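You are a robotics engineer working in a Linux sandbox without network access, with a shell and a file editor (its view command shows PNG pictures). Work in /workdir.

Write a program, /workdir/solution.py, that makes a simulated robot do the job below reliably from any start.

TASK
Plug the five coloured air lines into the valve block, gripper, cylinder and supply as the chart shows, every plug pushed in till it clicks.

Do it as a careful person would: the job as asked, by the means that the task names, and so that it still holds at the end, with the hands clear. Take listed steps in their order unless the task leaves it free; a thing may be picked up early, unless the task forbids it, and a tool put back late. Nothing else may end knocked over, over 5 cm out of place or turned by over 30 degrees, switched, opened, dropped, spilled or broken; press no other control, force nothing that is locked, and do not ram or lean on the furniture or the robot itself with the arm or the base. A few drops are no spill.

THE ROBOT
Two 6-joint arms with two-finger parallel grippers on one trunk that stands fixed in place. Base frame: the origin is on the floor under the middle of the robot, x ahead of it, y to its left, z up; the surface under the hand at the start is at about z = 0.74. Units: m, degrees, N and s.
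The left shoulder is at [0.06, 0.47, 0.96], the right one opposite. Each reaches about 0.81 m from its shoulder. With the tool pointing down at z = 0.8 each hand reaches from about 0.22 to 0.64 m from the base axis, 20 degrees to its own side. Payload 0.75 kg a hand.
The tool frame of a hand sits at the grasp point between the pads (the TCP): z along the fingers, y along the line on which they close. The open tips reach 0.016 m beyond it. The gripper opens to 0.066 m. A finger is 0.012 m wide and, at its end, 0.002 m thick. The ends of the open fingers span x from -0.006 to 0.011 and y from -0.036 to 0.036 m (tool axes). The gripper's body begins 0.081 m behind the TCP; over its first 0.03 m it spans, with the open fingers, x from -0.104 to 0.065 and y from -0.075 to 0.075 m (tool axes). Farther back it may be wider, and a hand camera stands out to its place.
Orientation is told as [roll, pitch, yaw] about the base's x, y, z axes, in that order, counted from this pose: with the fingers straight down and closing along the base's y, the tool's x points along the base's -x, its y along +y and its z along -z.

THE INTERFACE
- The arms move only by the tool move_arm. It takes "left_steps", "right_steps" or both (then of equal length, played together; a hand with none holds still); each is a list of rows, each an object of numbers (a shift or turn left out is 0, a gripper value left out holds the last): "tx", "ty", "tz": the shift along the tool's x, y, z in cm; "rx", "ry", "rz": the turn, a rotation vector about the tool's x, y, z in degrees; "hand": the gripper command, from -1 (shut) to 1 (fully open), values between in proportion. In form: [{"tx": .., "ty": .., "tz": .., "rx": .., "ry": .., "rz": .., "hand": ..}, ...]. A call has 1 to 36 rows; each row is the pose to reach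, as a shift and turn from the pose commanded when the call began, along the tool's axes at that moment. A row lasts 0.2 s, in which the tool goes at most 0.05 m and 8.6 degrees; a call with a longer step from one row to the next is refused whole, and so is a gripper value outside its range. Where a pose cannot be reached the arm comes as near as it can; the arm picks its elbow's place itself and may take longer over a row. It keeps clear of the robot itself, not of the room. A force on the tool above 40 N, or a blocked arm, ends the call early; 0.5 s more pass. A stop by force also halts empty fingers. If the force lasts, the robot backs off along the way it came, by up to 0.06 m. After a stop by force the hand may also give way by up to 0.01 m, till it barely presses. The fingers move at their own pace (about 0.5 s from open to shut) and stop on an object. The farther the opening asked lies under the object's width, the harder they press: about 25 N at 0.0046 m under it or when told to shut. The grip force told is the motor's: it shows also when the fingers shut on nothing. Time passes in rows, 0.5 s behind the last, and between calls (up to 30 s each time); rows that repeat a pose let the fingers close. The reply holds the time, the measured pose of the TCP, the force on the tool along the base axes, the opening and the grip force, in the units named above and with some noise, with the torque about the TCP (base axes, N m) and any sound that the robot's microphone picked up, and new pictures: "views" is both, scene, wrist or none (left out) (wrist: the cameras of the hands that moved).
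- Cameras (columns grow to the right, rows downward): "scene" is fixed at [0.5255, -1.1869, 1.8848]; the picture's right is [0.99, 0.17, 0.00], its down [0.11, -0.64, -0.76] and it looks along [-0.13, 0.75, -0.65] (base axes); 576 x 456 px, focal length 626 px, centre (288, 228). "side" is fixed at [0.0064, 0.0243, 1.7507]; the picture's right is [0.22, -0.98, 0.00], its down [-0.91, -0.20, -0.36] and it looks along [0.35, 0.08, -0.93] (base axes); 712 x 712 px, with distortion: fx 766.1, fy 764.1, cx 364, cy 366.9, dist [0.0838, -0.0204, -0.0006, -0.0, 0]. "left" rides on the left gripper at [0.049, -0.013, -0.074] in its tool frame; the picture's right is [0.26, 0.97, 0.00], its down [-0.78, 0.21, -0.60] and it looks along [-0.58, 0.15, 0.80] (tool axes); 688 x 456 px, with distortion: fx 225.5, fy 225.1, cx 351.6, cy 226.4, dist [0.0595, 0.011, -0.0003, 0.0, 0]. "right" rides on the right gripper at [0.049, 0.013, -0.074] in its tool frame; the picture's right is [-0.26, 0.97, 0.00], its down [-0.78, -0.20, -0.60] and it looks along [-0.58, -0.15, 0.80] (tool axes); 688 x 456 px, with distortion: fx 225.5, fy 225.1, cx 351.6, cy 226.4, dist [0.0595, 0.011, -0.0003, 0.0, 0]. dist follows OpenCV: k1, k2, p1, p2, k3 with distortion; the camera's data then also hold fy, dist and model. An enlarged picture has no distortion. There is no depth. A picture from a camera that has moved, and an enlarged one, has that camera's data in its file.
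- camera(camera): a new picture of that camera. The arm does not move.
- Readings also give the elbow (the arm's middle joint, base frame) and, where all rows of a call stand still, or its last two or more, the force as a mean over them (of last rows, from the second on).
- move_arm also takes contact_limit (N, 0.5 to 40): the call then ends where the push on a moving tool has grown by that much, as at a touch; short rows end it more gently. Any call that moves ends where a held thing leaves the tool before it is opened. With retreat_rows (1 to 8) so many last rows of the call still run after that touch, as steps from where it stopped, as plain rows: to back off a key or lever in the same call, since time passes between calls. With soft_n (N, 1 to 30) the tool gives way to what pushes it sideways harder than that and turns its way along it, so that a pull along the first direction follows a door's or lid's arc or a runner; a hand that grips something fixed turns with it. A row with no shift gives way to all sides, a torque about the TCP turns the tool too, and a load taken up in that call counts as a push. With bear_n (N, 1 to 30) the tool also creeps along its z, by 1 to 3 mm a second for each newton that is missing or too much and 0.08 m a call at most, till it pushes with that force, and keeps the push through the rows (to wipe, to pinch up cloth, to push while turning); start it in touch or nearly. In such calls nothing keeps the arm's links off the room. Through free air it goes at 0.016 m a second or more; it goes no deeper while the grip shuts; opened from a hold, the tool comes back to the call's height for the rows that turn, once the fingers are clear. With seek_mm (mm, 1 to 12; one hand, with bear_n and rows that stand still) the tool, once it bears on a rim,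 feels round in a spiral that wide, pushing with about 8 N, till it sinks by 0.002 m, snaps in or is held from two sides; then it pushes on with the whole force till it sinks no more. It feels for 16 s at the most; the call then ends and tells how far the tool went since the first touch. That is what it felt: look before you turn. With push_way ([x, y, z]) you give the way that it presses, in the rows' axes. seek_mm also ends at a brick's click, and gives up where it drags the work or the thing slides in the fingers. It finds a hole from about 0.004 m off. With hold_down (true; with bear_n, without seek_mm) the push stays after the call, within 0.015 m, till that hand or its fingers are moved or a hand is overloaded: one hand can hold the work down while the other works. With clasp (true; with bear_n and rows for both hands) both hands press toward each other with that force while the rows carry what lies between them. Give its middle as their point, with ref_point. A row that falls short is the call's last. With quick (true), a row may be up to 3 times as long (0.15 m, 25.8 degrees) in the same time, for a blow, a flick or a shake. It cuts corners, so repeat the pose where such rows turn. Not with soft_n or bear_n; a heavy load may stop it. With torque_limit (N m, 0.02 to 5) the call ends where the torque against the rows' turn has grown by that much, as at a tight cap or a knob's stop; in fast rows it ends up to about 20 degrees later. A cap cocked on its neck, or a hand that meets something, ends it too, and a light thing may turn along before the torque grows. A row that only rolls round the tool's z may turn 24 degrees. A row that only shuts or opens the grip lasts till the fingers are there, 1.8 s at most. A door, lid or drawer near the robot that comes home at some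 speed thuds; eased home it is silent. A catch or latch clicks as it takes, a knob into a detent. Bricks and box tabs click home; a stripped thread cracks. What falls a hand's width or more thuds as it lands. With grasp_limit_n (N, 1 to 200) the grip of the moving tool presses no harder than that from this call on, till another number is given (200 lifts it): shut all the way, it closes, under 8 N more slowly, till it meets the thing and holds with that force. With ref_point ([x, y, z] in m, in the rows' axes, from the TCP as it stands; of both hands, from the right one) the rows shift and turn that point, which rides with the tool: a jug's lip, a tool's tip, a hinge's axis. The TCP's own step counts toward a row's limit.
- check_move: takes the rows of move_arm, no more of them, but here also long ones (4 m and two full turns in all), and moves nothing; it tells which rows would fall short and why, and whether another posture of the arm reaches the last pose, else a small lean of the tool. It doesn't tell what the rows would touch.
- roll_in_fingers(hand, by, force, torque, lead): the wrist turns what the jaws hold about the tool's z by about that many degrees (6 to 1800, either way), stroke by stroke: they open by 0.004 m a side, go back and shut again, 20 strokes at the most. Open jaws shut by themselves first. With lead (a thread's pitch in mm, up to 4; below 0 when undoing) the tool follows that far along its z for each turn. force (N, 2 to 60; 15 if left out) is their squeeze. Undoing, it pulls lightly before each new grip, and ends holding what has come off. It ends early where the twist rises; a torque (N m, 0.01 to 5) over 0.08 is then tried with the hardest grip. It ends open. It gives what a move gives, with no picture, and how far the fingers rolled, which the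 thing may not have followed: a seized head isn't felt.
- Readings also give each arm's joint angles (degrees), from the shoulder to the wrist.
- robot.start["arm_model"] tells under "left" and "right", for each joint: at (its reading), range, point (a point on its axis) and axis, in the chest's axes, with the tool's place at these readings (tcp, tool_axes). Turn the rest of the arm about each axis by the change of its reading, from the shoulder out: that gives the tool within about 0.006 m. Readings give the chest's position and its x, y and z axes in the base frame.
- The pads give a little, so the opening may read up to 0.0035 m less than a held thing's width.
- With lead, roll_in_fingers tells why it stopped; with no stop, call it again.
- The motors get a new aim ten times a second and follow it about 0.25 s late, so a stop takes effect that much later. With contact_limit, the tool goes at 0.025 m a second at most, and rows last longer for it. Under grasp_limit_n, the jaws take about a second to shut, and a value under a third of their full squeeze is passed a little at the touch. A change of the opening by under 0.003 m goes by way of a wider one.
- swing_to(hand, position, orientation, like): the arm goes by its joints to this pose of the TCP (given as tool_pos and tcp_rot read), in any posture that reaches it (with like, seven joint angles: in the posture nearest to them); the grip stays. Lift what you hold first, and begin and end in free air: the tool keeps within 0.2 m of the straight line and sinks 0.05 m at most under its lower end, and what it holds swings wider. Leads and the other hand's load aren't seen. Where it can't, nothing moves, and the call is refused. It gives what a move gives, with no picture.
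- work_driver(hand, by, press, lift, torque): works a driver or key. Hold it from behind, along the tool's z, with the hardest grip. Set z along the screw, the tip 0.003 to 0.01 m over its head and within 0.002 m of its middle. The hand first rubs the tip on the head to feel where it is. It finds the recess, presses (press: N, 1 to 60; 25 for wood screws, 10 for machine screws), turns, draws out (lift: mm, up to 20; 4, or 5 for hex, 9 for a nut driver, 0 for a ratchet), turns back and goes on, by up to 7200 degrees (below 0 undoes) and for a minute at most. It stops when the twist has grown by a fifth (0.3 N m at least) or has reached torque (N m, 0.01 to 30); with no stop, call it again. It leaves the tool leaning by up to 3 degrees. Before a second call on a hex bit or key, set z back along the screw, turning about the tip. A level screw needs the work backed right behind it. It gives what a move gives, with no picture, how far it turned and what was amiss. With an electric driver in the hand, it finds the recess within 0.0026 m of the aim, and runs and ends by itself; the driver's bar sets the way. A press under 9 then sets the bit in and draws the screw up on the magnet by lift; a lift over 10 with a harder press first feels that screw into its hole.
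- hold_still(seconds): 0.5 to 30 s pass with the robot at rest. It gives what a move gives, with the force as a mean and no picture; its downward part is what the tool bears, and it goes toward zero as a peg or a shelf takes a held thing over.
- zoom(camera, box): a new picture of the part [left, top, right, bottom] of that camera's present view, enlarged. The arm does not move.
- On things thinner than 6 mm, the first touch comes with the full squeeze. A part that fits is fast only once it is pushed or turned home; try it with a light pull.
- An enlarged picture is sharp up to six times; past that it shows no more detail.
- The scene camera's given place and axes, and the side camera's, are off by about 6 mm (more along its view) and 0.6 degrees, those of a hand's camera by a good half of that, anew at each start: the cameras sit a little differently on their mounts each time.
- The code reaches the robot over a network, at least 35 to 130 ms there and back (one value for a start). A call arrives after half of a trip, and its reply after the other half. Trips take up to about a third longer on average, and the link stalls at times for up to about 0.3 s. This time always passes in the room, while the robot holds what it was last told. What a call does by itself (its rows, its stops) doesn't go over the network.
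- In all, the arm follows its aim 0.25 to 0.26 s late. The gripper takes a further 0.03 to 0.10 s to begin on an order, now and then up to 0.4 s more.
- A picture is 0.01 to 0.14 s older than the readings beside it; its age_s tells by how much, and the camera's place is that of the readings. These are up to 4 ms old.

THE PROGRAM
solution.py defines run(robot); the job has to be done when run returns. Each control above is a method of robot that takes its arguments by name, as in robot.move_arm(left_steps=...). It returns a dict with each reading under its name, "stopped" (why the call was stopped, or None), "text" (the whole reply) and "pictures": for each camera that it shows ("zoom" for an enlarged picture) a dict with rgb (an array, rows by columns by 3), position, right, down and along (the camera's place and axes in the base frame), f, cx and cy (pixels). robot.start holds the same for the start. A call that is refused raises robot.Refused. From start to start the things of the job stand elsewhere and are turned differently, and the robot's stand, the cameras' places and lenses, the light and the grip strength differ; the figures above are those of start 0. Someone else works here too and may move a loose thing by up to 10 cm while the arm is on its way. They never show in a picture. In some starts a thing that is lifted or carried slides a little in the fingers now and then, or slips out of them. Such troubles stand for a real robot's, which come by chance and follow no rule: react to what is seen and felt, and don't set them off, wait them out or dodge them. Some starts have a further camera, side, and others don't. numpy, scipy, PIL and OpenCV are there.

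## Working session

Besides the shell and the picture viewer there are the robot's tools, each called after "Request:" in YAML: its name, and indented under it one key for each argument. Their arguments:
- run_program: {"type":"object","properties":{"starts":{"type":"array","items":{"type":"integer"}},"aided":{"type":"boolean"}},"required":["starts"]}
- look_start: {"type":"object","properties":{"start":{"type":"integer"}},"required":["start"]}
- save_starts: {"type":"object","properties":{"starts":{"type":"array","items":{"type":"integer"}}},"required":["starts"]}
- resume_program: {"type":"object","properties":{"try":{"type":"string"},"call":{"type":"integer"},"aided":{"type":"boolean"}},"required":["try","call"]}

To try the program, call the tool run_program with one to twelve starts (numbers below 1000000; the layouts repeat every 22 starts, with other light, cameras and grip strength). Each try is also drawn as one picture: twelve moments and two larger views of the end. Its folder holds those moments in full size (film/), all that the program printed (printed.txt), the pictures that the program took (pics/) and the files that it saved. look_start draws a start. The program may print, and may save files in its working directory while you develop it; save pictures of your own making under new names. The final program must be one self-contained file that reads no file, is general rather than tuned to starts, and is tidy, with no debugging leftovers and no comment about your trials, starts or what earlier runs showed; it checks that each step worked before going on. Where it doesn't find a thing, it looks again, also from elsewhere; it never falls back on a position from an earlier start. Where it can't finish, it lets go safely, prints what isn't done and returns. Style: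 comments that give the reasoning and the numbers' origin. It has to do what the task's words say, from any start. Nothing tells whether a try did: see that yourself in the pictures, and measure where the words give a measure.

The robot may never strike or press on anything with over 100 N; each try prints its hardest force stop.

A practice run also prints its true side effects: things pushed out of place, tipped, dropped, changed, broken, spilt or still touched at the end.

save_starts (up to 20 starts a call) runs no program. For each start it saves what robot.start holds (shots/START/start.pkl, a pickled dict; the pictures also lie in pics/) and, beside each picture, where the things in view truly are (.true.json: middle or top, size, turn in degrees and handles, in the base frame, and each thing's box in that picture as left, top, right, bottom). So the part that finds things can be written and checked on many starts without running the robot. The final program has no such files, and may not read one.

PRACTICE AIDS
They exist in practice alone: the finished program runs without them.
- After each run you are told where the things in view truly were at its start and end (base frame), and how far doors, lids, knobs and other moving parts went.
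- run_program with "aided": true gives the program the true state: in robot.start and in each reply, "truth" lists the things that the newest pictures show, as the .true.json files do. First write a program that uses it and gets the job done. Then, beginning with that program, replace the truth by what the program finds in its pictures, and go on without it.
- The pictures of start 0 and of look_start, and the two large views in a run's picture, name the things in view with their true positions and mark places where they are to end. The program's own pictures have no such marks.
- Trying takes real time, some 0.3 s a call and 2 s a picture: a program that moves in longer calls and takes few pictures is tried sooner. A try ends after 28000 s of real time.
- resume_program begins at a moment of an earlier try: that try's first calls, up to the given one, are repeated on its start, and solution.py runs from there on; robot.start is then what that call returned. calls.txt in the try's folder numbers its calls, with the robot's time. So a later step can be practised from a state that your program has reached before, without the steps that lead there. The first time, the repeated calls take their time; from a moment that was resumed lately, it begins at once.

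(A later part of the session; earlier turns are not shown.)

```bash
cd /workdir; cat src/60_plan.py
```

```text
HOVER = 0.045       # how far over a grasp the hand takes a last look
LET_GO = 0.024      # the opening that frees a plug
SEATED = -0.0135    # a seated plug's middle, from the mouth: its nipple is 9 mm deep
STAND_OFF = np.array([-0.075, 0, 0.028])    # from the mouth to where a plug is carried, over the other hoses


class Grasp:
    """A way to take a lying plug, by a point so far along its axis, or else a hose."""

    def __init__(self, arm, state, tilt, lean, width, along=0.0, hose=False):
        self.arm, self.state, self.hose = arm, state, hose
        self.tilt, self.lean, self.width, self.along = tilt, lean, width, along

    def pose(self, state=None):
        """The fingertips go past the axis: for a plug to 1 mm over the table, for a hose onto it."""
        state = self.state if state is None else state
        floor, least = (-0.0007, 0.0015) if self.hose else (0.001, 0.003)
        R = attitude(state[3], self.tilt, self.lean)
        corner = 0.005 * abs(R[2, 0]) + (self.width / 2 + 0.0012) * abs(R[2, 1])    # the lowest, under the tips' middle
        point = state[:3] + self.along * plug_axes(state)[:, 0]
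        depth = np.clip((point[2] - corner - TABLE - floor) / -R[2, 2], least, 0.006)
        return point + depth * R[:, 2] - R @ TIP, R

    def hold(self):
        p, R = self.pose()
        return Hold(self.arm, np.array([*(self.state[:3] - p) @ R @ DOWN, 0, self.tilt, 0]))

    def reachable(self, state=None):
        p, R = self.pose(state)
        return self.arm.reaches(p, R) and self.arm.reaches(p - HOVER * R[:, 2], R)

    def clearance(self, room, state=None):
        p, R = self.pose(state)
        return min(room.clearance(self.arm, p - back * R[:, 2], R, self.width) for back in (0, 0.02, HOVER))

    def gap(self, balls):
        """How far these balls are from the wedge that the open fingers take up and close over."""
        p, R = self.pose()
        x, y, z = ((balls[:, :3] - p) @ R - TIP).T
        up = np.maximum(-z, 0)
        outside = np.maximum(np.maximum(x - 0.17 * up, -x - 0.37 * up) - 0.005, np.abs(y) - self.width / 2 - 0.0012 - 0.5 * up)
        return (np.maximum(outside, z) - balls[:, 3]).min(initial=1)

    def strain(self):
        """The cost of an awkward posture."""
        return ramp(self.arm.chain.stretch(*self.pose()), 0.93, 0.985) + (self.lean / 0.35) ** 2


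class Hold:
    """How a plug sits in a hand: its state in the axes that the hand has at attitude(0)."""

    def __init__(self, arm, state):
        self.arm, self.state, self.view = arm, state, None

    def pose(self, middle, yaw, lean):
        """The tool's pose that holds the plug level there."""
        axes = rz(yaw) @ rx(lean) @ plug_axes(self.state * [1, 1, 1, 1, 1, 0]).T
        return middle - axes @ self.state[:3], axes @ DOWN

    def parts(self, tool, state, parts=(BODY, SLEEVE)):
        return [tool[0] + part @ (tool[1] @ DOWN).T for part in plug_parts(state, parts)]


def lean_at_port(room, hold, port):
    """The cost and the lean with which a hand can best push a held plug into a port, or None."""
    arm, row, options = hold.arm, room.row, []
    for lean in np.radians([0, 8, -8, 16, -16, 24, -24, 32, -32, 40, -40]):
        p, R = hold.pose(row.mouth(port) + SEATED * row.axes[:, 0], row.yaw, lean)
        if arm.reaches(p, R) and arm.reaches(p + STAND_OFF, R) and arm.reaches(p - HOVER * R[:, 2], R):
            clearance = min(room.clearance(arm, p - back * R[:, 2], R, LET_GO) for back in (0, 0.02))
            if clearance > 0.002:
                options.append((abs(lean) + ramp(arm.chain.stretch(p, R), 0.93, 0.985) + ramp(clearance, 0.006, 0.002), lean))
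    return min(options, default=None)


def trailed(plug, start, goals, length):
    """Where a plug ends up when its hose is drawn, by a point so far behind it, straight to each goal."""
    plugs = np.tile(plug, (len(goals), 1))
    for t in np.linspace(0, 1, 30):
        leash = plugs - (start + t * (goals - start))
        plugs -= leash * np.maximum(1 - length / np.linalg.norm(leash, axis=1, keepdims=True).clip(1e-6), 0)
    return plugs


class Planner:
    """Chooses the next move for a scene: an end, a grasp, and a port or a place to lay it."""

    def __init__(self, scene, arms, failures):
        self.scene, self.room, self.arms, self.failures = scene, scene.room, arms, failures
        self.port_costs = {}

    def choose(self):
        """A line is finished before the next is begun, as each new loop covers more of the table.
        For the same reason those nearest the units go first, unless others lie in their way."""
        lines = []
        for colour, ends in self.scene.ends.items():
            loose = [end for end in ends if not end.port]
            if not loose:
                continue
            ways = sorted(((self.direct(end, self.scene.clutter(LINES, end)), end) for end in loose),
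                          key=lambda way: way[0][0] if way[0] else math.inf)
            cost = sum(way[0] if way else 8 if self.direct(end, np.zeros((0, 4))) else 2 for way, end in ways)
            cost += 30 * min(self.room.row.origin[0] - end.tail[0] for end in loose) - 25 * (len(loose) == 1)
            lines.append((cost + 10 * sum(colour == failed for failed, _ in self.failures), ways))
        for _, ways in sorted(lines, key=lambda line: line[0]):
            way, end = ways[0]
            if way:
                return end, way[1], self.port_for(end)
            for _, end in ways:
                shift = self.shift(end)
                if shift:
                    return end, *shift
        return None

    def port_for(self, end):
        """The free port of its line; of two, the left plug gets the left one, so the hose makes no loop."""
        free = [port for port in LINES[end.colour] if port != end.other.port]
        return free[0] if end.tail[1] > end.other.tail[1] else free[-1]

    def port_cost(self, grasp, port):
        """What it costs to take a plug so held into a port; infinite if that can't be done."""
        key = grasp.arm, grasp.tilt, grasp.along, port
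        if key not in self.port_costs:
            hold = Grasp(grasp.arm, grasp.state, grasp.tilt, 0, 0.022, grasp.along).hold()
            self.port_costs[key] = (lean_at_port(self.room, hold, port) or [math.inf])[0]
        return self.port_costs[key]

    def failed_at(self, colour, point):
        return sum(colour == failed and np.linalg.norm(place[:2] - point[:2]) < 0.015 for failed, place in self.failures)

    def plug_grasps(self, end, clutter):
        """The ways to get the fingers round a lying plug and nothing else, each with its cost."""
        if end.state is None or self.failed_at(end.colour, end.state) >= 2:
            return
        clutter = clutter[np.linalg.norm(clutter[:, :2] - end.state[:2], axis=1) < 0.07]
        for arm, tilt, lean in itertools.product(self.arms, np.radians([20, 12, 28, 36]), np.radians([0, 10, -10, 20, -20, 28, -28])):
            plain = Grasp(arm, end.state, tilt, lean, 0.022, -0.003)
            if plain.reachable():
                cost = plain.strain() + ((tilt - 0.35) / 0.28) ** 2
                for width, along in itertools.product((0.022, 0.018), (-0.003, -0.007, 0.001)):
                    grasp = Grasp(arm, end.state, tilt, lean, width, along)
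                    gap = grasp.gap(clutter)
                    if gap > -0.001:
                        yield cost + 0.8 * (width < 0.02) + 120 * abs(along + 0.003) + 4 * ramp(gap, 0.004, -0.001), grasp

    def hose_grasps(self, end, k):
        """Likewise for the k-th point of an end's hose."""
        point, toward = end.hose[k], end.hose[k - 2] - end.hose[k + 2]
        if point[2] > HOSE_Z + 0.001 or self.failed_at(end.colour, point):
            return
        clutter = self.scene.clutter(LINES)
        own = np.linalg.norm(clutter[:, None, :3] - end.hose[max(k - 6, 0):k + 7], axis=2).min(1) < 1e-6
        clutter = clutter[~own & (np.linalg.norm(clutter[:, :2] - point[:2], axis=1) < 0.07)]
        for arm, flip, tilt, lean in itertools.product(self.arms, (0, math.pi), np.radians([5, 20]), np.radians([0, 12, -12, 22, -22])):
            grasp = Grasp(arm, np.array([*point, math.atan2(toward[1], toward[0]) + flip, 0, 0]), tilt, lean, 0.014, hose=True)
            gap = grasp.gap(clutter)
            if gap > 0.001 and grasp.reachable():
                yield grasp.strain() + 2 * tilt + 3 * ramp(gap, 0.007, 0.001), grasp

    def cheapest(self, options):
        """Of (cost, grasp) pairs the cheapest that keeps clear of the units, or None."""
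        best = None
        for cost, grasp in sorted(options, key=lambda option: option[0]):
            if cost >= (best[0] if best else math.inf):
                break
            clearance = grasp.clearance(self.room)
            cost += 3 * ramp(clearance, 0.008, 0.002)
            if clearance > 0.002 and not (best and cost >= best[0]):
                best = cost, grasp
        return best

    def direct(self, end, clutter):
        """The cost and the grasp that best take a plug from where it lies into its port, or None."""
        port = self.port_for(end)
        return self.cheapest((cost + self.port_cost(grasp, port), grasp) for cost, grasp in self.plug_grasps(end, clutter))

    def handy(self, state, port):
        """Whether a plug that lay free there could be taken to the port with ease."""
        grasps = [Grasp(arm, state, tilt, 0, 0.022, -0.003) for arm in self.arms for tilt in np.radians([20, 28, 36])]
        return any(self.port_cost(grasp, port) < math.inf and grasp.reachable() and grasp.arm.chain.stretch(*grasp.pose()) < 0.95
                   for grasp in grasps)

    def shift(self, end):
        """How to bring a plug that is hemmed in, hidden or out of reach into the open: a grasp on
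        it or, if need be, on its hose, and the state in which that is to be laid down."""
        handles = []
        for arm in self.arms:
            best = self.cheapest(option for option in self.plug_grasps(end, self.scene.clutter(LINES, end)) if option[1].arm is arm)
            handles += [(*best, 0.0)] if best else []
        for k in range(4, len(end.hose) - 4, 3):
            options = list(self.hose_grasps(end, k))
            for arm in self.arms:
                best = self.cheapest(option for option in options if option[1].arm is arm)
                handles += [(best[0] + 2 + 0.1 * k, best[1], 0.024 + 0.005 * k)] if best else []
        best = None
        for cost, grasp, length in sorted(handles, key=lambda handle: handle[0]):
            if best and cost > best[0]:
                break
            goal = self.goal_for(end, grasp, length)
            if goal and not (best and cost + goal[0] > best[0]):
                best = cost + goal[0], grasp, goal[1]
        return best and best[1:]

    def goal_for(self, end, grasp, length):
        """The cost and the state to which best to move a grasp that is so far behind the plug's middle."""
        scene, row, start = self.scene, self.room.row, grasp.state[:2]
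        goals = row.world(np.array(list(itertools.product(np.arange(-0.27, -0.07, 0.015), np.arange(-0.62, 0.09, 0.015), [0]))))[:, :2]
        middle = end.tail if end.state is None else end.state[:2]
        direction = lambda way: np.arctan2(way[..., 1], way[..., 0])
        if grasp.hose:
            plugs = trailed(middle, start, goals, length)
            yaws = direction(plugs - goals)
            turns = wrap(yaws - direction(middle - start))
            costs = np.abs(turns)
        else:
            # Laid down pointing away from its other end, it won't be swung about by its hose.
            turns = np.repeat(np.radians([0, 40, -40, 80, -80]), len(goals))
            plugs = goals = np.tile(goals, (5, 1))
            yaws = grasp.state[3] + turns
            costs = np.abs(wrap(yaws - direction(goals - end.other.tail)))
        others = cKDTree(np.vstack([scene.clutter(set(LINES) - {end.colour})[:, :2], end.other.tail]))
        space = others.query(plugs)[0]
        back = -row.local(np.column_stack([plugs, 0 * yaws]))[:, 0]
        costs += 8 * ramp(space, 0.04, 0.012) + 3 * ramp(back, 0.09, 0.05) + 8 * np.linalg.norm(goals - start, axis=1)
        fine = (space > 0.012) & (back > 0.05) & (np.linalg.norm(plugs - middle, axis=1) > 0.025) & (others.query(goals)[0] > 0.012)
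        fine &= np.minimum(scene.inland[scene.cell(plugs)], scene.inland[scene.cell(goals)]) > 0.025
        if end.other.port:
            fine &= np.linalg.norm(goals - end.other.tail, axis=1) < HOSE - length - 0.03
        for k in np.flatnonzero(fine)[np.argsort(costs[fine])]:
            goal = np.array([*goals[k], grasp.state[2], grasp.state[3] + turns[k], 0, 0])
            if (grasp.reachable(goal) and self.handy(np.array([*plugs[k], LYING_Z, yaws[k], 0, 0]), self.port_for(end))
                    and abs(grasp.arm.joints_for(*grasp.pose(goal))[5] - grasp.arm.joints_for(*grasp.pose())[5]) < math.pi
                    and grasp.clearance(self.room, goal) > 0.005):
                return costs[k], goal
        return None
```

```bash
cd /workdir; cat src/70_work.py src/80_run.py; cat dev/hooks.py; cat dev/sm.sh
```

```text
CARRY = np.array([0, 0, 0.06])    # over the hoses that stand out of the ports


def look_at_plug(arm, colour, state):
    """From just above, where the plug lies that is expected about here."""
    view = arm.look(HOVER_BOX)
    image = coloured(view, colour)
    rough, likeness = plug_near(view, image, state, 0.01, state[3] + np.radians([-20, -10, 0, 10, 20]))
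    exact, share = fit_outline([(view, image, view.seen)], plug_parts, rough,
                               np.array([0.002, 0.002, 0.0007, 0.1, 0.05, 0.1]), (0.003, 0.002, 0.0015, 0.001, 0.001))
    if likeness < 0.4 or np.linalg.norm(rough[:2] - state[:2]) > 0.009:
        raise Failed(f"the {colour} plug is not where it was seen")
    return exact if share > 0.4 else rough


def look_at_hose(arm, colour, state):
    """Likewise for a piece of hose: the 20 mm strip that has its colour, with none beside it."""
    view = arm.look(HOVER_BOX)
    image = coloured(view, colour)
    strip = np.array([[[x, y, 0] for x in np.linspace(-0.01, 0.01, 9)] for y in (-0.0012, 0.0012, -0.0042, 0.0042)])
    states = [np.array([*state[:3] + side * plug_axes(state)[:, 1], state[3] + twist, 0, 0])
              for side in np.arange(-0.008, 0.0081, 0.0005) for twist in np.radians([-18, -12, -6, 0, 6, 12, 18])]
    pixels = view.project(np.array([near[:3] + strip @ plug_axes(near).T for near in states]))
    likeness = sample(image * view.seen, pixels).mean(2) @ [0.5, 0.5, -0.3, -0.3]
    if likeness.max() < 0.5:
        raise Failed(f"the {colour} hose is not where it was seen")
    return np.mean([near for near, like in zip(states, likeness) if like > likeness.max() - 0.03], 0)


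def look_at_hold(hold, colour):
    """Measure how the plug sits in the fingers. The pads keep it centred and straight between
    them, so it can only slide and pitch; if it has, the fit is begun from several such states."""
    view = hold.view = hold.arm.look(GRIP_BOX)
    sights = [(view, coloured(view, colour), view.seen)]
    fit = lambda start: fit_outline(sights, lambda state: hold.parts(view.tool, state), start,
                                    np.array([0.0015, 0.0004, 0.0015, 0.015, 0.07, 0.1]), (0.004, 0.003, 0.002, 0.001, 0.001, 0.001))
    state, share = fit(hold.state)
    if share < 0.65:
        for x, z, pitch in itertools.product((0, 0.005, -0.005), (0, 0.003, -0.003), np.radians([0, 18, -18])):
            other, other_share = fit(hold.state + [x, 0, z, 0, pitch, 0])
            if other_share > share + 0.03:
                state, share = other, other_share
        state, share = fit(state)
    if share < 0.4:
        raise Failed(f"the {colour} plug does not show in the fingers as it should")
    hold.state = state


def look_at_port(room, hold, colour, port):
    """With the plug held before it, where the mouth is; None if it doesn't show."""
    look_at_hold(hold, colour)
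    view, mouth = hold.view, room.row.mouth(port)
    seen = view.seen * uncovered(view, hold.parts(view.tool, hold.state, (BODY, *STEEL)))
    pixel, fit = port_near(view, brass(view.rgb), mouth, 0.007, seen)
    if fit < 0.6:
        return None
    # The picture tells a ray. Along it, the port's height is known better than its distance.
    ray, trust = view.rays(pixel), np.array([1 / 0.002, 0, 1 / 0.001]) ** 2
    return view.place + ray * (ray * trust @ (mouth - view.place)) / (ray * trust @ ray)


def viewpoints(room, hold, port, lean):
    """Places for the plug's middle from which the port shows between the fingers, the best first."""
    row, view = room.row, hold.view
    rim = row.mouth(port) + np.column_stack([np.zeros(24), np.vstack([circle(BORE, 12), circle(0.007, 12)])])
    seen = view.seen * uncovered(view, hold.parts(view.tool, hold.state, (BODY, *STEEL)))
    places = []
    for back, side in itertools.product((0.012, 0.016, 0.021), np.arange(-0.008, 0.0081, 0.002)):
        middle = row.mouth(port) + row.axes @ rx(lean) @ [-NOSE - back, side, 0]
        p, R = hold.pose(middle, row.yaw, lean)
        shown = sample(seen, view.project(view.tool[0] + (rim - p) @ R @ view.tool[1].T)).mean()
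        places.append((shown - 5 * back - 10 * abs(side), middle))
    return [middle for _, middle in sorted(places, key=lambda place: -place[0])]


def take(room, colour, grasp):
    """Look once more from just above, go down and close the fingers."""
    arm = grasp.arm
    p, R = grasp.pose()
    room.travel(arm, p - HOVER * R[:, 2], R, 0.026)
    grasp.state = (look_at_hose if grasp.hose else look_at_plug)(arm, colour, grasp.state)
    p, R = grasp.pose()
    arm.settle(p - 0.016 * R[:, 2], R, [0.002, 0.002, 0.004], width=grasp.width)
    arm.settle(p, R, [0.002, 0.002, 0.0012], step=0.008)
    arm.grip(0)
    # The pads give about 1 mm on the 14 mm plug and on the 5 mm hose.
    if abs(arm.width - (0.004 if grasp.hose else 0.0133)) > 0.002:
        arm.grip(grasp.width)
        raise Failed(f"the fingers did not close on the {colour} {'hose' if grasp.hose else 'plug'} alone")


def lay_down(room, grasp, state, height=0.03):
    """Carry what is held to where it is to lie, and let go 2 mm over the table."""
    arm = grasp.arm
    p, R = grasp.pose(state)
    room.travel(arm, p + [0, 0, height], R)
    arm.slide(p + [0, 0, 0.002], R, step=0.012, may_stop=True)
    arm.grip(grasp.width)


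def push_home(arm, p, R, way):
    """From the pose with the nipple at the mouth, push in with a rising force till it clicks."""
    joints = arm.joints_for(p + 0.002 * way, R)
    arm.follow([arm.joints_for(p - 0.001 * way, R), joints])
    lead = arm.aim - joints
    for depth, force in ((5, 6), (8, 12), (9, 16), (9.5, 20), (10, 24), (10, 28)):
        joints = arm.joints_for(p + depth / 1000 * way, R)
        reply = arm.command([joints + lead + arm.give(joints, force * way)])
        if "snap" in reply["heard"]:
            return True
        if reply["stopped"] or force > 10 and (arm.pose()[0] - p) @ way < 0.002:
            return False    # on the rim
    return False


def plug_in(room, colour, grasp, port):
    """Lift a plug that has been taken, carry it to its port and push it in till it clicks."""
    arm, row, hold = grasp.arm, room.row, grasp.hold()
    way = row.axes[:, 0]
    p, R = arm.pose()
    hold.state[[0, 2]] = ((grasp.state[:3] - p) @ R @ DOWN)[[0, 2]]
    arm.slide(p - CARRY[2] * R[:, 2], R, step=0.015)
    look_at_hold(hold, colour)

    def best_lean():
        best = lean_at_port(room, hold, port)
        if best is None:
            raise Failed(f"the {colour} plug sits in the fingers so that it can't reach {port}")
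        return best[1]

    room.travel(arm, *hold.pose(row.mouth(port) + STAND_OFF, row.yaw, best_lean()))
    # Heights are the least certain, so further attempts aim a little higher and lower.
    for attempt, lift in enumerate((0, 0, 0.002, -0.002)):
        lean, before = best_lean(), hold.state
        arm.slide(*hold.pose(viewpoints(room, hold, port, lean)[2 * attempt], row.yaw, lean))
        mouth = look_at_port(room, hold, colour, port)
        if mouth is None or abs(hold.state[4] - before[4]) > 0.1:
            continue
        p, R = hold.pose(mouth - NOSE * way + rx(lean) @ [0, 0, lift], row.yaw, lean)
        arm.settle(p - 0.004 * way, R, [0.003, 0.0012, 0.0015])
        clicked = push_home(arm, p, R, way)
        arm.relax()
        if clicked:
            room.seated.add(port)
            arm.grip(LET_GO)
            return
        arm.slide(p - 0.014 * way, R, step=0.008)
    raise Failed(f"the {colour} plug did not click into {port}")

def make_move(room, colour, grasp, goal):
    """Take a plug or hose to its goal. If that fails, it is laid back where it was."""
    arm = grasp.arm
    take(room, colour, grasp)
    try:
        if isinstance(goal, str):
            plug_in(room, colour, grasp, goal)
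        else:
            height = 0.02 if grasp.hose else 0.045    # a hose is kept low, so that its plug trails
            arm.back_off(height)
            lay_down(room, grasp, goal, height)
    except Failed:
        if arm.width > 0.002:
            p, R = arm.pose()
            arm.slide(p + [-0.02, 0, 0], R, may_stop=True)
            arm.slide(p + [-0.04, 0, 0.03], R, may_stop=True)
            lay_down(room, grasp, grasp.state, 0.045)
        raise


def withdraw(arm):
    """Let go of whatever is in the fingers, and draw them up."""
    if arm.pose()[0][2] < TABLE + 0.1:
        if arm.width < 0.015:
            arm.relax()
            arm.grip(0.02)
        arm.back_off(HOVER, may_stop=True)


def connect(arms, room):
    failures, blanks = [], 0
    for _ in range(45):
        # Where the pictures leave nothing to do, look again from a little to each side.
        scene = Scene(survey(arms, room, (0, 0.07, -0.07)[blanks]), room)
        room.seated = {end.port for ends in scene.ends.values() for end in ends if end.port}
        if len(room.seated) == len(PORTS):
            return
        move = Planner(scene, arms, failures).choose()
        if move is None:
            blanks += 1
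            if blanks == 3:
                raise Failed("no way is left to take the remaining plugs")
            continue
        blanks = 0
        end, grasp, goal = move
        try:
            make_move(room, end.colour, grasp, goal)
        except Failed as why:
            print(f"Trying again, as {why}.")
            failures.append((end.colour, grasp.state))
        withdraw(grasp.arm)


def run(robot):
    arms, room = [Arm(robot, side) for side in ("left", "right")], Room()
    try:
        calibrate(arms, room)
        connect(arms, room)
    except Failed as why:
        print(f"Giving up, as {why}.")
    room.make_way(None)
    missing = [f"{colour} in {port}" for colour, ports in LINES.items() for port in ports if port not in room.seated]
    print("Not done: " + ", ".join(missing) + "." if missing else "All ten plugs have clicked in and show in their ports.")
# ---------------------------------------------------------------- dev hooks
import os,sys,pickle,time,traceback
exec(open('/workdir/dev/viz.py').read())
class D: n=0; t=0; truth={}; log=None; last=None; looks=[]; fits=[]; k=0; arms=[]; room=None
def L(*a):
    D.log.write(f'[{D.n:3d} {D.t:5.0f}] '+' '.join(np.array2string(np.asarray(x),precision=1,suppress_small=True,max_line_width=200) if isinstance(x,np.ndarray) else f'{x:.2f}' if isinstance(x,float) else str(x) for x in a)+'\n'); D.log.flush()
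def J(name,im):
    D.k+=1; cv2.imwrite(f'dbg/{D.n:03d}_{name}.jpg',np.clip(im,0,255).astype(np.uint8)[...,::-1],[cv2.IMWRITE_JPEG_QUALITY,88])
class Proxy:
    def __init__(s,r): s._r=r; s.Refused=r.Refused; s.start=r.start
    def __getattr__(s,name):
        fn=getattr(s._r,name)
        def call(**kw):
            r=fn(**kw); D.n+=1; D.t=r.get('time_s',D.t); D.last=r
            if 'truth' in r: D.truth=r['truth']
            if r.get('stopped'): L('STOP',r['stopped'])
            if r.get('heard'): L('heard',r['heard'])
            return r
        return call
def hook(owner,name,after=None,before=None):
    fn=owner[name] if isinstance(owner,dict) else getattr(owner,name)
    def w(*a,**k):
        if before: before(*a,**k)
        r=fn(*a,**k)
        if after:
            try: after(r,*a,**k)
            except Exception: L('hook error',traceback.format_exc())
        return r
    if isinstance(owner,dict): owner[name]=w
    else: setattr(owner,name,w)
GL=globals()
def near_truth(colour,p):
    c=[np.array(t['centre']) for t in D.truth if t['name']==colour+' hose plug']
    return min(c,key=lambda c:np.linalg.norm(c-p)) if c else p*np.nan
def _look(v,arm,box):
    v.n=D.n; D.view=v
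    with open('looks.pkl','ab') as f: pickle.dump(dict(n=D.n,side=arm.side,joints=v.joints,width=arm.width,place=v.place,axes=v.axes,tool=v.tool,f=v.f,centre=v.centre,box=box,truth=[t for t in D.truth if 'plug' in t['name']]),f)
hook(Arm,'look',_look)
def _fit(r,*a): D.fit=r
hook(GL,'fit_outline',_fit)
def _pn(r,*a): D.pn=r
hook(GL,'port_near',_pn)
def _pl(r,*a): D.pl=r
hook(GL,'plug_near',_pl)
def _adj(r,row,S): D.adj=r[1],[len(s) for s in S.values()]
hook(GL,'adjust',_adj)
def dump(name='state'):
    pickle.dump(dict(row=D.room.row.state,seated=set(D.room.seated),arms=[{k:v for k,v in a.__dict__.items() if k not in('robot','chain')} for a in D.arms]),open(f'dbg/{D.n:03d}_{name}.pkl','wb'))
def _cal(r,arms,room):
    D.arms=arms; D.room=room; L('calibrated',room.row.state*1e3,'rms',D.adj[0]*1e3,D.adj[1])
hook(GL,'calibrate',_cal)
def _scene(r,sc,views,room):
    D.scene=sc; dump()
    L('scene',[v.n for v in views],' '.join(f"{c[:3]}:{''.join(('S' if sc.shows_in(c,e.port) else 's') if e.port else 'L' if e.state is not None else '?' for e in E)}{len(E[0].hose)*5 if E else 0}" for c,E in sc.ends.items()))
    J('scene',scene_pic(sc)); D.t0=time.process_time()
hook(Scene,'__init__',_scene)
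def _choose(m,pl):
    if not m: L('NO MOVE'); return
    end,g,goal=m; J('scene',scene_pic(pl.scene,2,m))
    L('MOVE',end.colour,'hose' if g.hose else 'plug',g.arm.side,D.room.row.local(g.state[:3])[:2]*1e3,round(math.degrees(wrap(g.state[3]))),'t/l',np.degrees([g.tilt,g.lean]),'w/a',np.array([g.width,g.along])*1e3,'->',goal if isinstance(goal,str) else D.room.row.local(goal[:3])[:2]*1e3,'cpu',time.process_time()-D.t0)
hook(Planner,'choose',_choose)
def _grip(r,arm,w): L('  grip',w*1e3,'->',arm.width*1e3,'tip z',(arm.pose()[0]+arm.pose()[1]@TIP)[2]*1e3-740,'F',arm.force)
hook(Arm,'grip',_grip)
def _hover(x,arm,colour,state):
    L(' hover like',float(D.pl[1]),'share',float(D.fit[1]),'moved',(x[:3]-state[:3])*1e3,np.degrees(x[3:]-state[3:]),'vs truth',(x[:3]-near_truth(colour,x[:3]))*1e3)
    J('hover',draw(D.view,plug_parts(x)))
hook(GL,'look_at_plug',_hover)
def _hose(x,arm,colour,state):
    L(' hose moved',(x[:3]-state[:3])*1e3,np.degrees(x[3]-state[3]))
    J('hose',draw(D.view,plug_parts(x,[turned([(-.01,.0025),(.01,.0025)],12)])))
hook(GL,'look_at_hose',_hose)
def _hold(r,hold,colour):
    v=hold.view; c=hold.parts(v.tool,hold.state,(np.zeros((1,3)),))[0][0]
    L(' hold share',float(D.fit[1]),hold.state[:3]*1e3,np.degrees(hold.state[3:]),'vs truth',(c-near_truth(colour,c))*1e3)
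    J('hold',draw(v,hold.parts(v.tool,hold.state,(BODY,SLEEVE,*STEEL))))
hook(GL,'look_at_hold',_hold)
def _port(m,room,hold,colour,port):
    v=D.view; L(' port',port,'fit',D.pn[1],None if m is None else (m-room.row.mouth(port))*1e3)
    im=draw(v,hold.parts(v.tool,hold.state,(BODY,SLEEVE,*STEEL)))
    c=m if m is not None else room.row.mouth(port)
    J('hold',draw(v,[c+np.c_[np.zeros(24),circle(r,24)] for r in(0.0038,0.008)],im,(0,255,255)))
hook(GL,'look_at_port',_port)
def _push0(arm,p,R,way): D.push=arm,p,R,way; L(' push from',(arm.pose()[0]-p)*1e3,np.degrees(turn_vector(arm.pose()[1]@R.T)))
def _push(ok,arm,p,R,way): D.push=None; L(' pushed',ok)
D.push=None
hook(GL,'push_home',_push,_push0)
def _cmd(r,arm,aims,width=None,**k):
    if D.push: L('   at',(arm.pose()[0]-D.push[1])*1e3,'F',arm.force,'w',arm.width*1e3)
hook(Arm,'command',_cmd)
def _settle(left,arm,p,R,*a,**k): L('  settle',(arm.pose()[0]-p)*1e3,'F',arm.force)
hook(Arm,'settle',_settle)
_print=print
def print(*a): L('SAY',*a); _print(*a)
_run=run
def run(robot):
    os.makedirs('dbg',exist_ok=True); D.log=open('log.txt','w'); D.n=0; D.t=0; t=time.time()
    try: _run(Proxy(robot))
    except BaseException: L('CRASH',traceback.format_exc()); raise
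    finally: L('end; real',time.time()-t,'cpu',time.process_time(),'MB',__import__('resource').getrusage(0).ru_maxrss//1024,'began',time.strftime('%H:%M',time.gmtime(t)))
#!/bin/bash
# sm.sh run : moves and what was said
grep -E "MOVE|SAY|STOP|CRASH|calibrated|hook error" /workdir/runs/$1/log.txt | sed -E 's/stopped in row/row/; s/\(the readings.*//; s/Trying again, as //; s/ cpu.*//; s/the force on the tool passed its limit at//; s/ +/ /g' | grep -v "SAY the arm was" | cut -c1-130 | head -${2:-1000}
```

```bash
cd /workdir; dev/sm.sh 014_start0 70
```

```text
[ 35 60] calibrated [506.6 383.1 -13.7] rms 0.47 [8, 8]
[ 44 74] MOVE black plug right [ -80.4 -617.3] -94 t/l [20. 0.] w/a [22. -3.] -> PUSH
[ 76 115] MOVE black plug left [ -54.7 -136.4] 93 t/l [ 12. -20.] w/a [22. -3.] -> D
[110 160] MOVE blue plug left [-167.1 59.2] 85 t/l [20. 0.] w/a [22. -3.] -> CLOSE
[119 175] STOP row 1 (left hand): 41 N 
[120 176] SAY the fingers did not close on the blue plug alone.
[130 190] MOVE green plug left [-62.6 4.3] 95 t/l [ 20. -10.] w/a [22. -3.] -> OPEN
[160 230] MOVE green plug left [ -9.7 -468.3] -75 t/l [36. 28.] w/a [22. -3.] -> B
[163 239] SAY the green plug is not where it was seen.
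[173 252] MOVE green plug left [ -10.1 -468.7] -75 t/l [36. 20.] w/a [18. 1.] -> B
[176 261] SAY the green plug is not where it was seen.
[186 274] MOVE green hose right [ -24.1 -422.5] 114 t/l [ 5. -12.] w/a [14. 0.] -> [-165. -320.]
[210 308] MOVE green plug left [-157.7 -403.1] -70 t/l [20. 0.] w/a [22. -3.] -> B
[238 343] MOVE yellow plug left [-134. 49.9] 100 t/l [20. 0.] w/a [22. -3.] -> AIR
[247 358] STOP row 1 (left hand): 40 N 
[254 367] SAY the yellow plug does not show in the fingers as it should.
[264 381] MOVE red plug left [-247.6 -71.4] 85 t/l [20. 0.] w/a [22. -3.] -> C
[298 426] MOVE red plug right [-280.1 -621.3] -80 t/l [20. 0.] w/a [22. -3.] -> PULL
[310 443] SAY the fingers did not close on the red plug alone.
[320 456] MOVE red plug right [-280.2 -620.9] -78 t/l [20. 0.] w/a [22. -3.] -> PULL
[333 474] SAY the fingers did not close on the red plug alone.
[343 488] MOVE red hose right [-288.2 -518.3] 74 t/l [5. 0.] w/a [14. 0.] -> [-270. -485.]
[346 495] SAY the red hose is not where it was seen.
[356 507] MOVE yellow plug left [-134.5 43.7] 101 t/l [20. 0.] w/a [22. -3.] -> AIR
[402 561] MOVE yellow plug left [-103.3 -396. ] -76 t/l [20. 10.] w/a [22. -3.] -> P
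[431 600] MOVE red plug right [-272.1 -552.9] -100 t/l [20. 0.] w/a [22. -3.] -> PULL
[443 617] SAY the fingers did not close on the red plug alone.
[453 631] MOVE blue plug left [-168.2 59.3] 85 t/l [20. 0.] w/a [22. -3.] -> CLOSE
[461 644] STOP row 1 (left hand): 40 N 
[462 645] SAY the fingers did not close on the blue plug alone.
[472 658] MOVE red plug right [-272.1 -553.9] -100 t/l [20. 0.] w/a [22. -3.] -> PULL
[484 675] SAY the fingers did not close on the red plug alone.
[494 689] MOVE blue plug left [-204.4 -412.1] -95 t/l [20. 0.] w/a [22. -3.] -> A
[522 725] MOVE blue plug left [-167.1 128.2] 78 t/l [20. 0.] w/a [22. -3.] -> CLOSE
[551 763] MOVE red plug right [-277.2 -392. ] -94 t/l [20. 0.] w/a [22. -3.] -> PULL
[562 778] SAY the fingers did not close on the red plug alone.
[572 792] MOVE red plug right [-277.7 -392.6] -94 t/l [20. 0.] w/a [22. -3.] -> PULL
[585 811] SAY the fingers did not close on the red plug alone.
[595 826] MOVE red hose left [-275.2 -350. ] -90 t/l [5. 0.] w/a [14. 0.] -> [-210. -365.]
[605 838] SAY the fingers did not close on the red hose alone.
[617 853] MOVE red hose right [-274.7 -321.1] 82 t/l [5. 0.] w/a [14. 0.] -> [-195. -335.]
[629 868] SAY the fingers did not close on the red hose alone.
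[641 882] MOVE red hose left [-270.3 -300.9] -108 t/l [5. 0.] w/a [14. 0.] -> [-165. -350.]
[650 894] SAY the fingers did not close on the red hose alone.
[662 909] MOVE red hose left [-257.1 -276.3] -121 t/l [5. 0.] w/a [14. 0.] -> [-150. -320.]
[687 947] MOVE red plug right [-294.2 -397.8] -106 t/l [20. 20.] w/a [22. -3.] -> PULL
[700 974] SAY the fingers did not close on the red plug alone.
[711 994] MOVE red plug right [-293.1 -397.4] -105 t/l [20. 20.] w/a [22. -3.] -> PULL
[715 1006] SAY the red plug is not where it was seen.
[725 1026] MOVE red hose left [-242. -293.] -129 t/l [5. 0.] w/a [14. 0.] -> [-195. -290.]
[734 1040] STOP row 1 (left hand): 40 N 
[750 1062] MOVE red hose left [-242.4 -290.4] -138 t/l [5. 0.] w/a [14. 0.] -> [-195. -290.]
[775 1099] MOVE red plug right [-294.7 -370.2] -125 t/l [12. 0.] w/a [22. -3.] -> PULL
[788 1123] SAY the fingers did not close on the red plug alone.
[799 1143] MOVE red plug right [-294.3 -370.3] -125 t/l [12. 0.] w/a [22. -3.] -> PULL
[813 1168] SAY the fingers did not close on the red plug alone.
[824 1188] MOVE red hose left [-243.6 -297.2] -138 t/l [5. 0.] w/a [14. 0.] -> [-180. -335.]
[848 1224] MOVE red hose left [-255.5 -268.5] -158 t/l [5. 0.] w/a [14. 0.] -> [-210. -320.]
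[875 1269] MOVE red plug left [-307.5 -325. ] -85 t/l [20. 0.] w/a [22. -3.] -> [-270. -365.]
[878 1277] SAY the red plug is not where it was seen.
[887 1288] MOVE red plug right [-308.9 -230.9] 85 t/l [20. 0.] w/a [22. -3.] -> PULL
[889 1292] SAY the red plug is not where it was seen.
[898 1304] MOVE red plug left [-307.5 -326. ] -85 t/l [20. 0.] w/a [22. -3.] -> [-270. -365.]
[900 1308] SAY the red plug is not where it was seen.
[909 1320] MOVE red hose right [-304.2 -281.1] 37 t/l [ 5. 12.] w/a [14. 0.] -> [-225. -335.]
[921 1336] SAY the fingers did not close on the red hose alone.
[933 1350] MOVE red hose left [-212.3 -270.8] -140 t/l [5. 0.] w/a [14. 0.] -> [-165. -335.]
[943 1365] SAY the fingers did not close on the red hose alone.
[955 1382] MOVE red hose left [-199.9 -262.3] -137 t/l [5. 0.] w/a [14. 0.] -> [-135. -350.]
[965 1398] SAY the fingers did not close on the red hose alone.
```

```bash
cd /workdir; grep -n -A9 -E "MOVE (red|blue)" runs/014_start0/log.txt | sed -E 's/\(the readings.*//; s/ +/ /g' | cut -c1-170 | head -110
```

```text
40:[110 160] MOVE blue plug left [-167.1 59.2] 85 t/l [20. 0.] w/a [22. -3.] -> CLOSE cpu 0.89
41-[113 169] hover like 0.94 share 0.90 moved [-1.1 0. -0.2] [-0.4 -0.4 -1.1] vs truth [ 0.2 -5.4 -0.2]
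42-[114 170] settle [-0.6 0.6 -0.1] F [ 2.1 -1. 5.7]
43-[118 174] settle [ 0.7 -0.3 1.1] F [-15. 0.8 29.7]
44-[119 175] STOP stopped in row 1 (left hand): the force on the tool passed its limit at 41 N 
45-[119 175] grip 0.00 -> 18.50 tip z 4.28 F [0.8 0.3 0.1]
46-[120 176] grip 22.00 -> 22.30 tip z 4.46 F [ 1.3 -0.5 2.7]
47-[120 176] SAY Trying again, as the fingers did not close on the blue plug alone.
48-[130 190] scene [123, 125, 128, 130] yel:LL430 gre:LL430 blu:LL425 red:LL425 bla:SS405
49-[130 190] MOVE green plug left [-62.6 4.3] 95 t/l [ 20. -10.] w/a [22. -3.] -> OPEN cpu 0.78
--
107:[264 381] MOVE red plug left [-247.6 -71.4] 85 t/l [20. 0.] w/a [22. -3.] -> C cpu 0.67
108-[267 390] hover like 0.92 share 0.90 moved [ 0.9 3.6 -0.2] [ 0.3 -0.4 -1.7] vs truth [-0.1 -3.3 -0.2]
109-[268 392] settle [0.5 0.9 0. ] F [ 0.6 -2.8 4.8]
110-[272 396] settle [ 0.8 -0.5 1.2] F [-7. 5.6 21.9]
111-[273 397] grip 0.00 -> 13.30 tip z 3.54 F [-6.6 2.7 21.2]
112-[275 399] hold share 0.78 [ 0.5 0.2 -11.3] [-0. 20.7 -0.2] vs truth [-0.4 -5.5 1. ]
113-[278 404] hold share 0.79 [ 0.5 0.2 -11.3] [ 0.1 20.2 -0.4] vs truth [-0.8 -6.1 1.2]
114-[278 404] port C fit 0.96 [0.5 1.8 0.3]
115-[282 408] settle [ 0. 1.5 -0.2] F [ 13.2 -14.4 -6.6]
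116-[282 408] push from [-4. 1.5 -0.2] [ 0.1 0.2 -0. ]
--
125:[298 426] MOVE red plug right [-280.1 -621.3] -80 t/l [20. 0.] w/a [22. -3.] -> PULL cpu 0.65
126-[300 431] hover like 0.91 share 0.88 moved [ 1.3 -0.6 -0.2] [ 1.5 -0.2 0.6] vs truth [-6.8 -2.9 -0.2]
127-[304 436] settle [ 2.6 11.3 28.1] F [-1.7 -5.9 -0.2]
128-[308 441] settle [ 4.6 7.2 20.1] F [ 1.7 3.2 -2.8]
129-[309 442] grip 0.00 -> 0.00 tip z 22.81 F [-1. -1.1 -1.6]
130-[310 443] grip 22.00 -> 22.00 tip z 22.91 F [-1. -4.1 -0.3]
131-[310 443] SAY Trying again, as the fingers did not close on the red plug alone.
132-[320 456] scene [313, 315, 318, 320] yel:LL430 gre:SS215 blu:LL425 red:SL440 bla:SS405
133:[320 456] MOVE red plug right [-280.2 -620.9] -78 t/l [20. 0.] w/a [22. -3.] -> PULL cpu 0.52
134-[323 463] hover like 0.74 share 0.98 moved [ 1.8 -0.1 -0.2] [ 0.8 -0.2 2.5] vs truth [-6.4 -2. -0.2]
135-[327 468] settle [ 5.4 -8.5 10.5] F [0.7 1.9 3.5]
136-[331 472] settle [ 4.6 5.1 33.1] F [-2.9 -6.7 3.3]
137-[332 473] grip 0.00 -> 0.30 tip z 35.42 F [-2.2 -6.6 1.6]
138-[333 474] grip 22.00 -> 22.00 tip z 35.50 F [-2.8 -6.7 2.9]
139-[333 474] SAY Trying again, as the fingers did not close on the red plug alone.
140-[343 488] scene [336, 338, 341, 343] yel:LL430 gre:SS215 blu:LL430 red:SL440 bla:SS405
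141:[343 488] MOVE red hose right [-288.2 -518.3] 74 t/l [5. 0.] w/a [14. 0.] -> [-270. -485.] cpu 0.97
142-[346 495] SAY Trying again, as the red hose is not where it was seen.
143-[356 507] scene [349, 351, 354, 356] yel:LL430 gre:SS210 blu:LL430 red:SL440 bla:SS405
144-[356 507] MOVE yellow plug left [-134.5 43.7] 101 t/l [20. 0.] w/a [22. -3.] -> AIR cpu 0.51
145-[358 514] hover like 0.97 share 0.85 moved [-2. 1.2 -0.3] [-0.8 -0.2 -2.4] vs truth [ 0.7 -6.1 -0.3]
146-[359 515] settle [ 0.4 -1.5 0.6] F [ 2.9 -2.1 4.5]
147-[363 520] settle [ 0.6 -0.6 1.5] F [-3.4 -2.3 22.5]
148-[364 520] grip 0.00 -> 13.20 tip z 3.89 F [-4.2 -2. 25.2]
149-[366 522] hold share 0.77 [ 0.6 0.2 -11.9] [-0.2 21.6 0.6] vs truth [ 1. -7.1 1.2]
150-[369 528] hold share 0.79 [ 0.6 0.3 -11.7] [-0.4 22.2 0.7] vs truth [ 1.6 -5.4 1.1]
--
196:[431 600] MOVE red plug right [-272.1 -552.9] -100 t/l [20. 0.] w/a [22. -3.] -> PULL cpu 0.41
197-[433 606] hover like 0.92 share 0.82 moved [ 0.7 -1.1 -0.2] [ 1.8 -0.2 2.4] vs truth [-5.5 -3.1 -0.2]
198-[437 610] settle [1. 2.4 6.3] F [-0.5 -2.6 3.3]
199-[441 615] settle [ 5.8 7.9 21.7] F [1.6 2.7 4.1]
200-[442 616] grip 0.00 -> 0.00 tip z 23.92 F [0.3 3. 1.7]
201-[443 617] grip 22.00 -> 21.70 tip z 23.62 F [2.7 2.9 1.9]
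202-[443 617] SAY Trying again, as the fingers did not close on the red plug alone.
203-[453 631] scene [446, 448, 451, 453] yel:SS430 gre:SS215 blu:LL430 red:SL445 bla:SS410
204:[453 631] MOVE blue plug left [-168.2 59.3] 85 t/l [20. 0.] w/a [22. -3.] -> CLOSE cpu 0.43
205-[455 637] hover like 0.94 share 0.89 moved [-2.2 0.7 -0.2] [ 0.2 -0.3 -1.3] vs truth [ 1. -4.6 -0.2]
206-[456 639] settle [ 0.6 -0.5 0.8] F [ 3. -2.7 4. ]
207-[460 643] settle [ 1.1 -0.9 1.2] F [-0.9 -4.8 26.3]
208-[461 644] STOP stopped in row 1 (left hand): the force on the tool passed its limit at 40 N 
209-[461 644] grip 0.00 -> 18.60 tip z 4.13 F [ 0.8 -1. 0. ]
210-[462 645] grip 22.00 -> 22.60 tip z 4.22 F [-0.7 0.3 1.7]
211-[462 645] SAY Trying again, as the fingers did not close on the blue plug alone.
212-[472 658] scene [465, 467, 470, 472] yel:SS435 gre:SS210 blu:LL425 red:SL440 bla:SS410
213:[472 658] MOVE red plug right [-272.1 -553.9] -100 t/l [20. 0.] w/a [22. -3.] -> PULL cpu 0.31
214-[474 664] hover like 0.92 share 0.84 moved [ 0.9 0.2 -0.1] [ 1.9 -0.5 2.9] vs truth [-5.3 -2.8 -0.1]
215-[478 668] settle [2.4 2. 6.8] F [0. 2.5 3.4]
216-[482 673] settle [ 5.1 8.3 21.2] F [1.2 1.9 1.6]
217-[483 674] grip 0.00 -> 0.20 tip z 22.66 F [2.6 4. 2.3]
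218-[484 675] grip 22.00 -> 22.10 tip z 22.67 F [-1.4 -5.3 3. ]
219-[484 675] SAY Trying again, as the fingers did not close on the red plug alone.
220-[494 689] scene [487, 489, 492, 494] yel:SS435 gre:SS210 blu:LL430 red:SL445 bla:SS415
221:[494 689] MOVE blue plug left [-204.4 -412.1] -95 t/l [20. 0.] w/a [22. -3.] -> A cpu 0.22
222-[496 694] hover like 0.94 share 0.91 moved [ 5. -3.1 -0.2] [-0.4 -0.1 1.4] vs truth [ 0.6 -6.3 -0.2]
223-[497 696] settle [-0.1 0.6 -1.9] F [-5.8 10.5 4. ]
224-[498 697] settle [ 1.7 1. -0.2] F [-6.9 11.7 6.1]
225-[499 698] grip 0.00 -> 13.00 tip z 2.73 F [-6.9 13. 4.9]
226-[501 700] hold share 0.79 [ -2.5 0.2 -10.9] [-0.3 20.7 0.1] vs truth [ 0.7 -6.6 -0.3]
227-[504 705] hold share 0.79 [ -2.9 0.4 -10.6] [-0.5 21.1 -0.4] vs truth [ 0.9 -5.7 0.9]
228-[504 705] port A fit 0.94 [0. 2.5 0. ]
229-[506 707] settle [ 0.1 -0.1 -0.4] F [-0.7 1.5 -7.4]
230-[506 707] push from [-3.9 -0.1 -0.4] [ 0.4 0.2 -0. ]
--
239:[522 725] MOVE blue plug left [-167.1 128.2] 78 t/l [20. 0.] w/a [22. -3.] -> CLOSE cpu 0.27
240-[525 733] hover like 0.97 share 0.89 moved [-0.7 1.8 -0.3] [ 0.1 -0.4 -0.9] vs truth [ 1.6 -5.6 -0.3]
241-[526 735] settle [-0.7 -0.7 -0.5] F [ 3.2 -1.5 4.3]
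242-[529 738] settle [ 1.3 -1.5 1.1] F [-1.4 -6.2 19.3]
243-[530 739] grip 0.00 -> 12.90 tip z 3.91 F [-5.9 -6.5 23.7]
244-[532 741] hold share 0.76 [ 1.4 0.2 -11.3] [-0.1 20.5 0.1] vs truth [ 1.5 -7.3 1.7]
245-[535 746] hold share 0.77 [ 1.4 0.2 -11.1] [-0.1 20.2 0.4] vs truth [ 1.2 -5.6 0.7]
246-[535 746] port CLOSE fit 0.96 [-0.5 1.7 -0.2]
247-[536 747] settle [-0.4 1. -0.7] F [-9.3 5.8 3.4]
248-[536 747] push from [-4.4 1.1 -0.7] [ 0.3 -0. -0.3]
--
256:[551 763] MOVE red plug right [-277.2 -392. ] -94 t/l [20. 0.] w/a [22. -3.] -> PULL cpu 0.16
257-[553 769] hover like 0.84 share 0.88 moved [ 2. -3.2 -0.1] [-0. -0.3 -1.1] vs truth [-1. -2.2 -0.1]
258-[556 772] settle [ 0.2 1.9 -0.2] F [-1.5 -3.6 3.5]
259-[560 776] settle [ 2. 8.2 16.2] F [-1.2 -2.3 4. ]
260-[561 777] grip 0.00 -> 0.00 tip z 19.22 F [0.6 6.7 4.5]
261-[562 778] grip 22.00 -> 21.90 tip z 19.11 F [0.4 1.3 2.9]
262-[562 778] SAY Trying again, as the fingers did not close on the red plug alone.
263-[572 792] scene [565, 567, 570, 572] yel:SS435 gre:SS215 blu:SS435 red:SL420 bla:SS410
264:[572 792] MOVE red plug right [-277.7 -392.6] -94 t/l [20. 0.] w/a [22. -3.] -> PULL cpu 0.18
265-[575 800] hover like 0.46 share 0.77 moved [ 3.2 -2.7 -0.2] [-7.8 -0.2 0.3] vs truth [-1.3 -2.3 -0.2]
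266-[579 804] settle [-2. -6.5 4.5] F [ -6.2 -18.3 2.6]
267-[583 809] settle [ 2.3 7.5 15.4] F [-2.5 -8.1 2.7]
268-[584 810] grip 0.00 -> 0.00 tip z 19.24 F [ -3.6 -11.7 3.6]
269-[585 811] grip 22.00 -> 22.00 tip z 17.41 F [ -3.5 -11.7 2.5]
```

```bash
cd /workdir; ls runs/014_start0 | head -20; sed -n '299,310p' runs/014_start0/calls.txt | cut -c1-700
```

```text
calls.txt
dbg
film
film.png
log.txt
looks.pkl
pics
printed.txt
solution.py
299 431.4 s move_arm
300 431.4 s zoom
301 432.7 s move_arm
302 433.7 s move_arm
303 434.7 s move_arm
304 435.7 s move_arm
305 437.7 s move_arm
306 438.9 s move_arm
307 439.9 s move_arm
308 440.7 s move_arm
309 441.7 s move_arm
310 442.7 s move_arm
```

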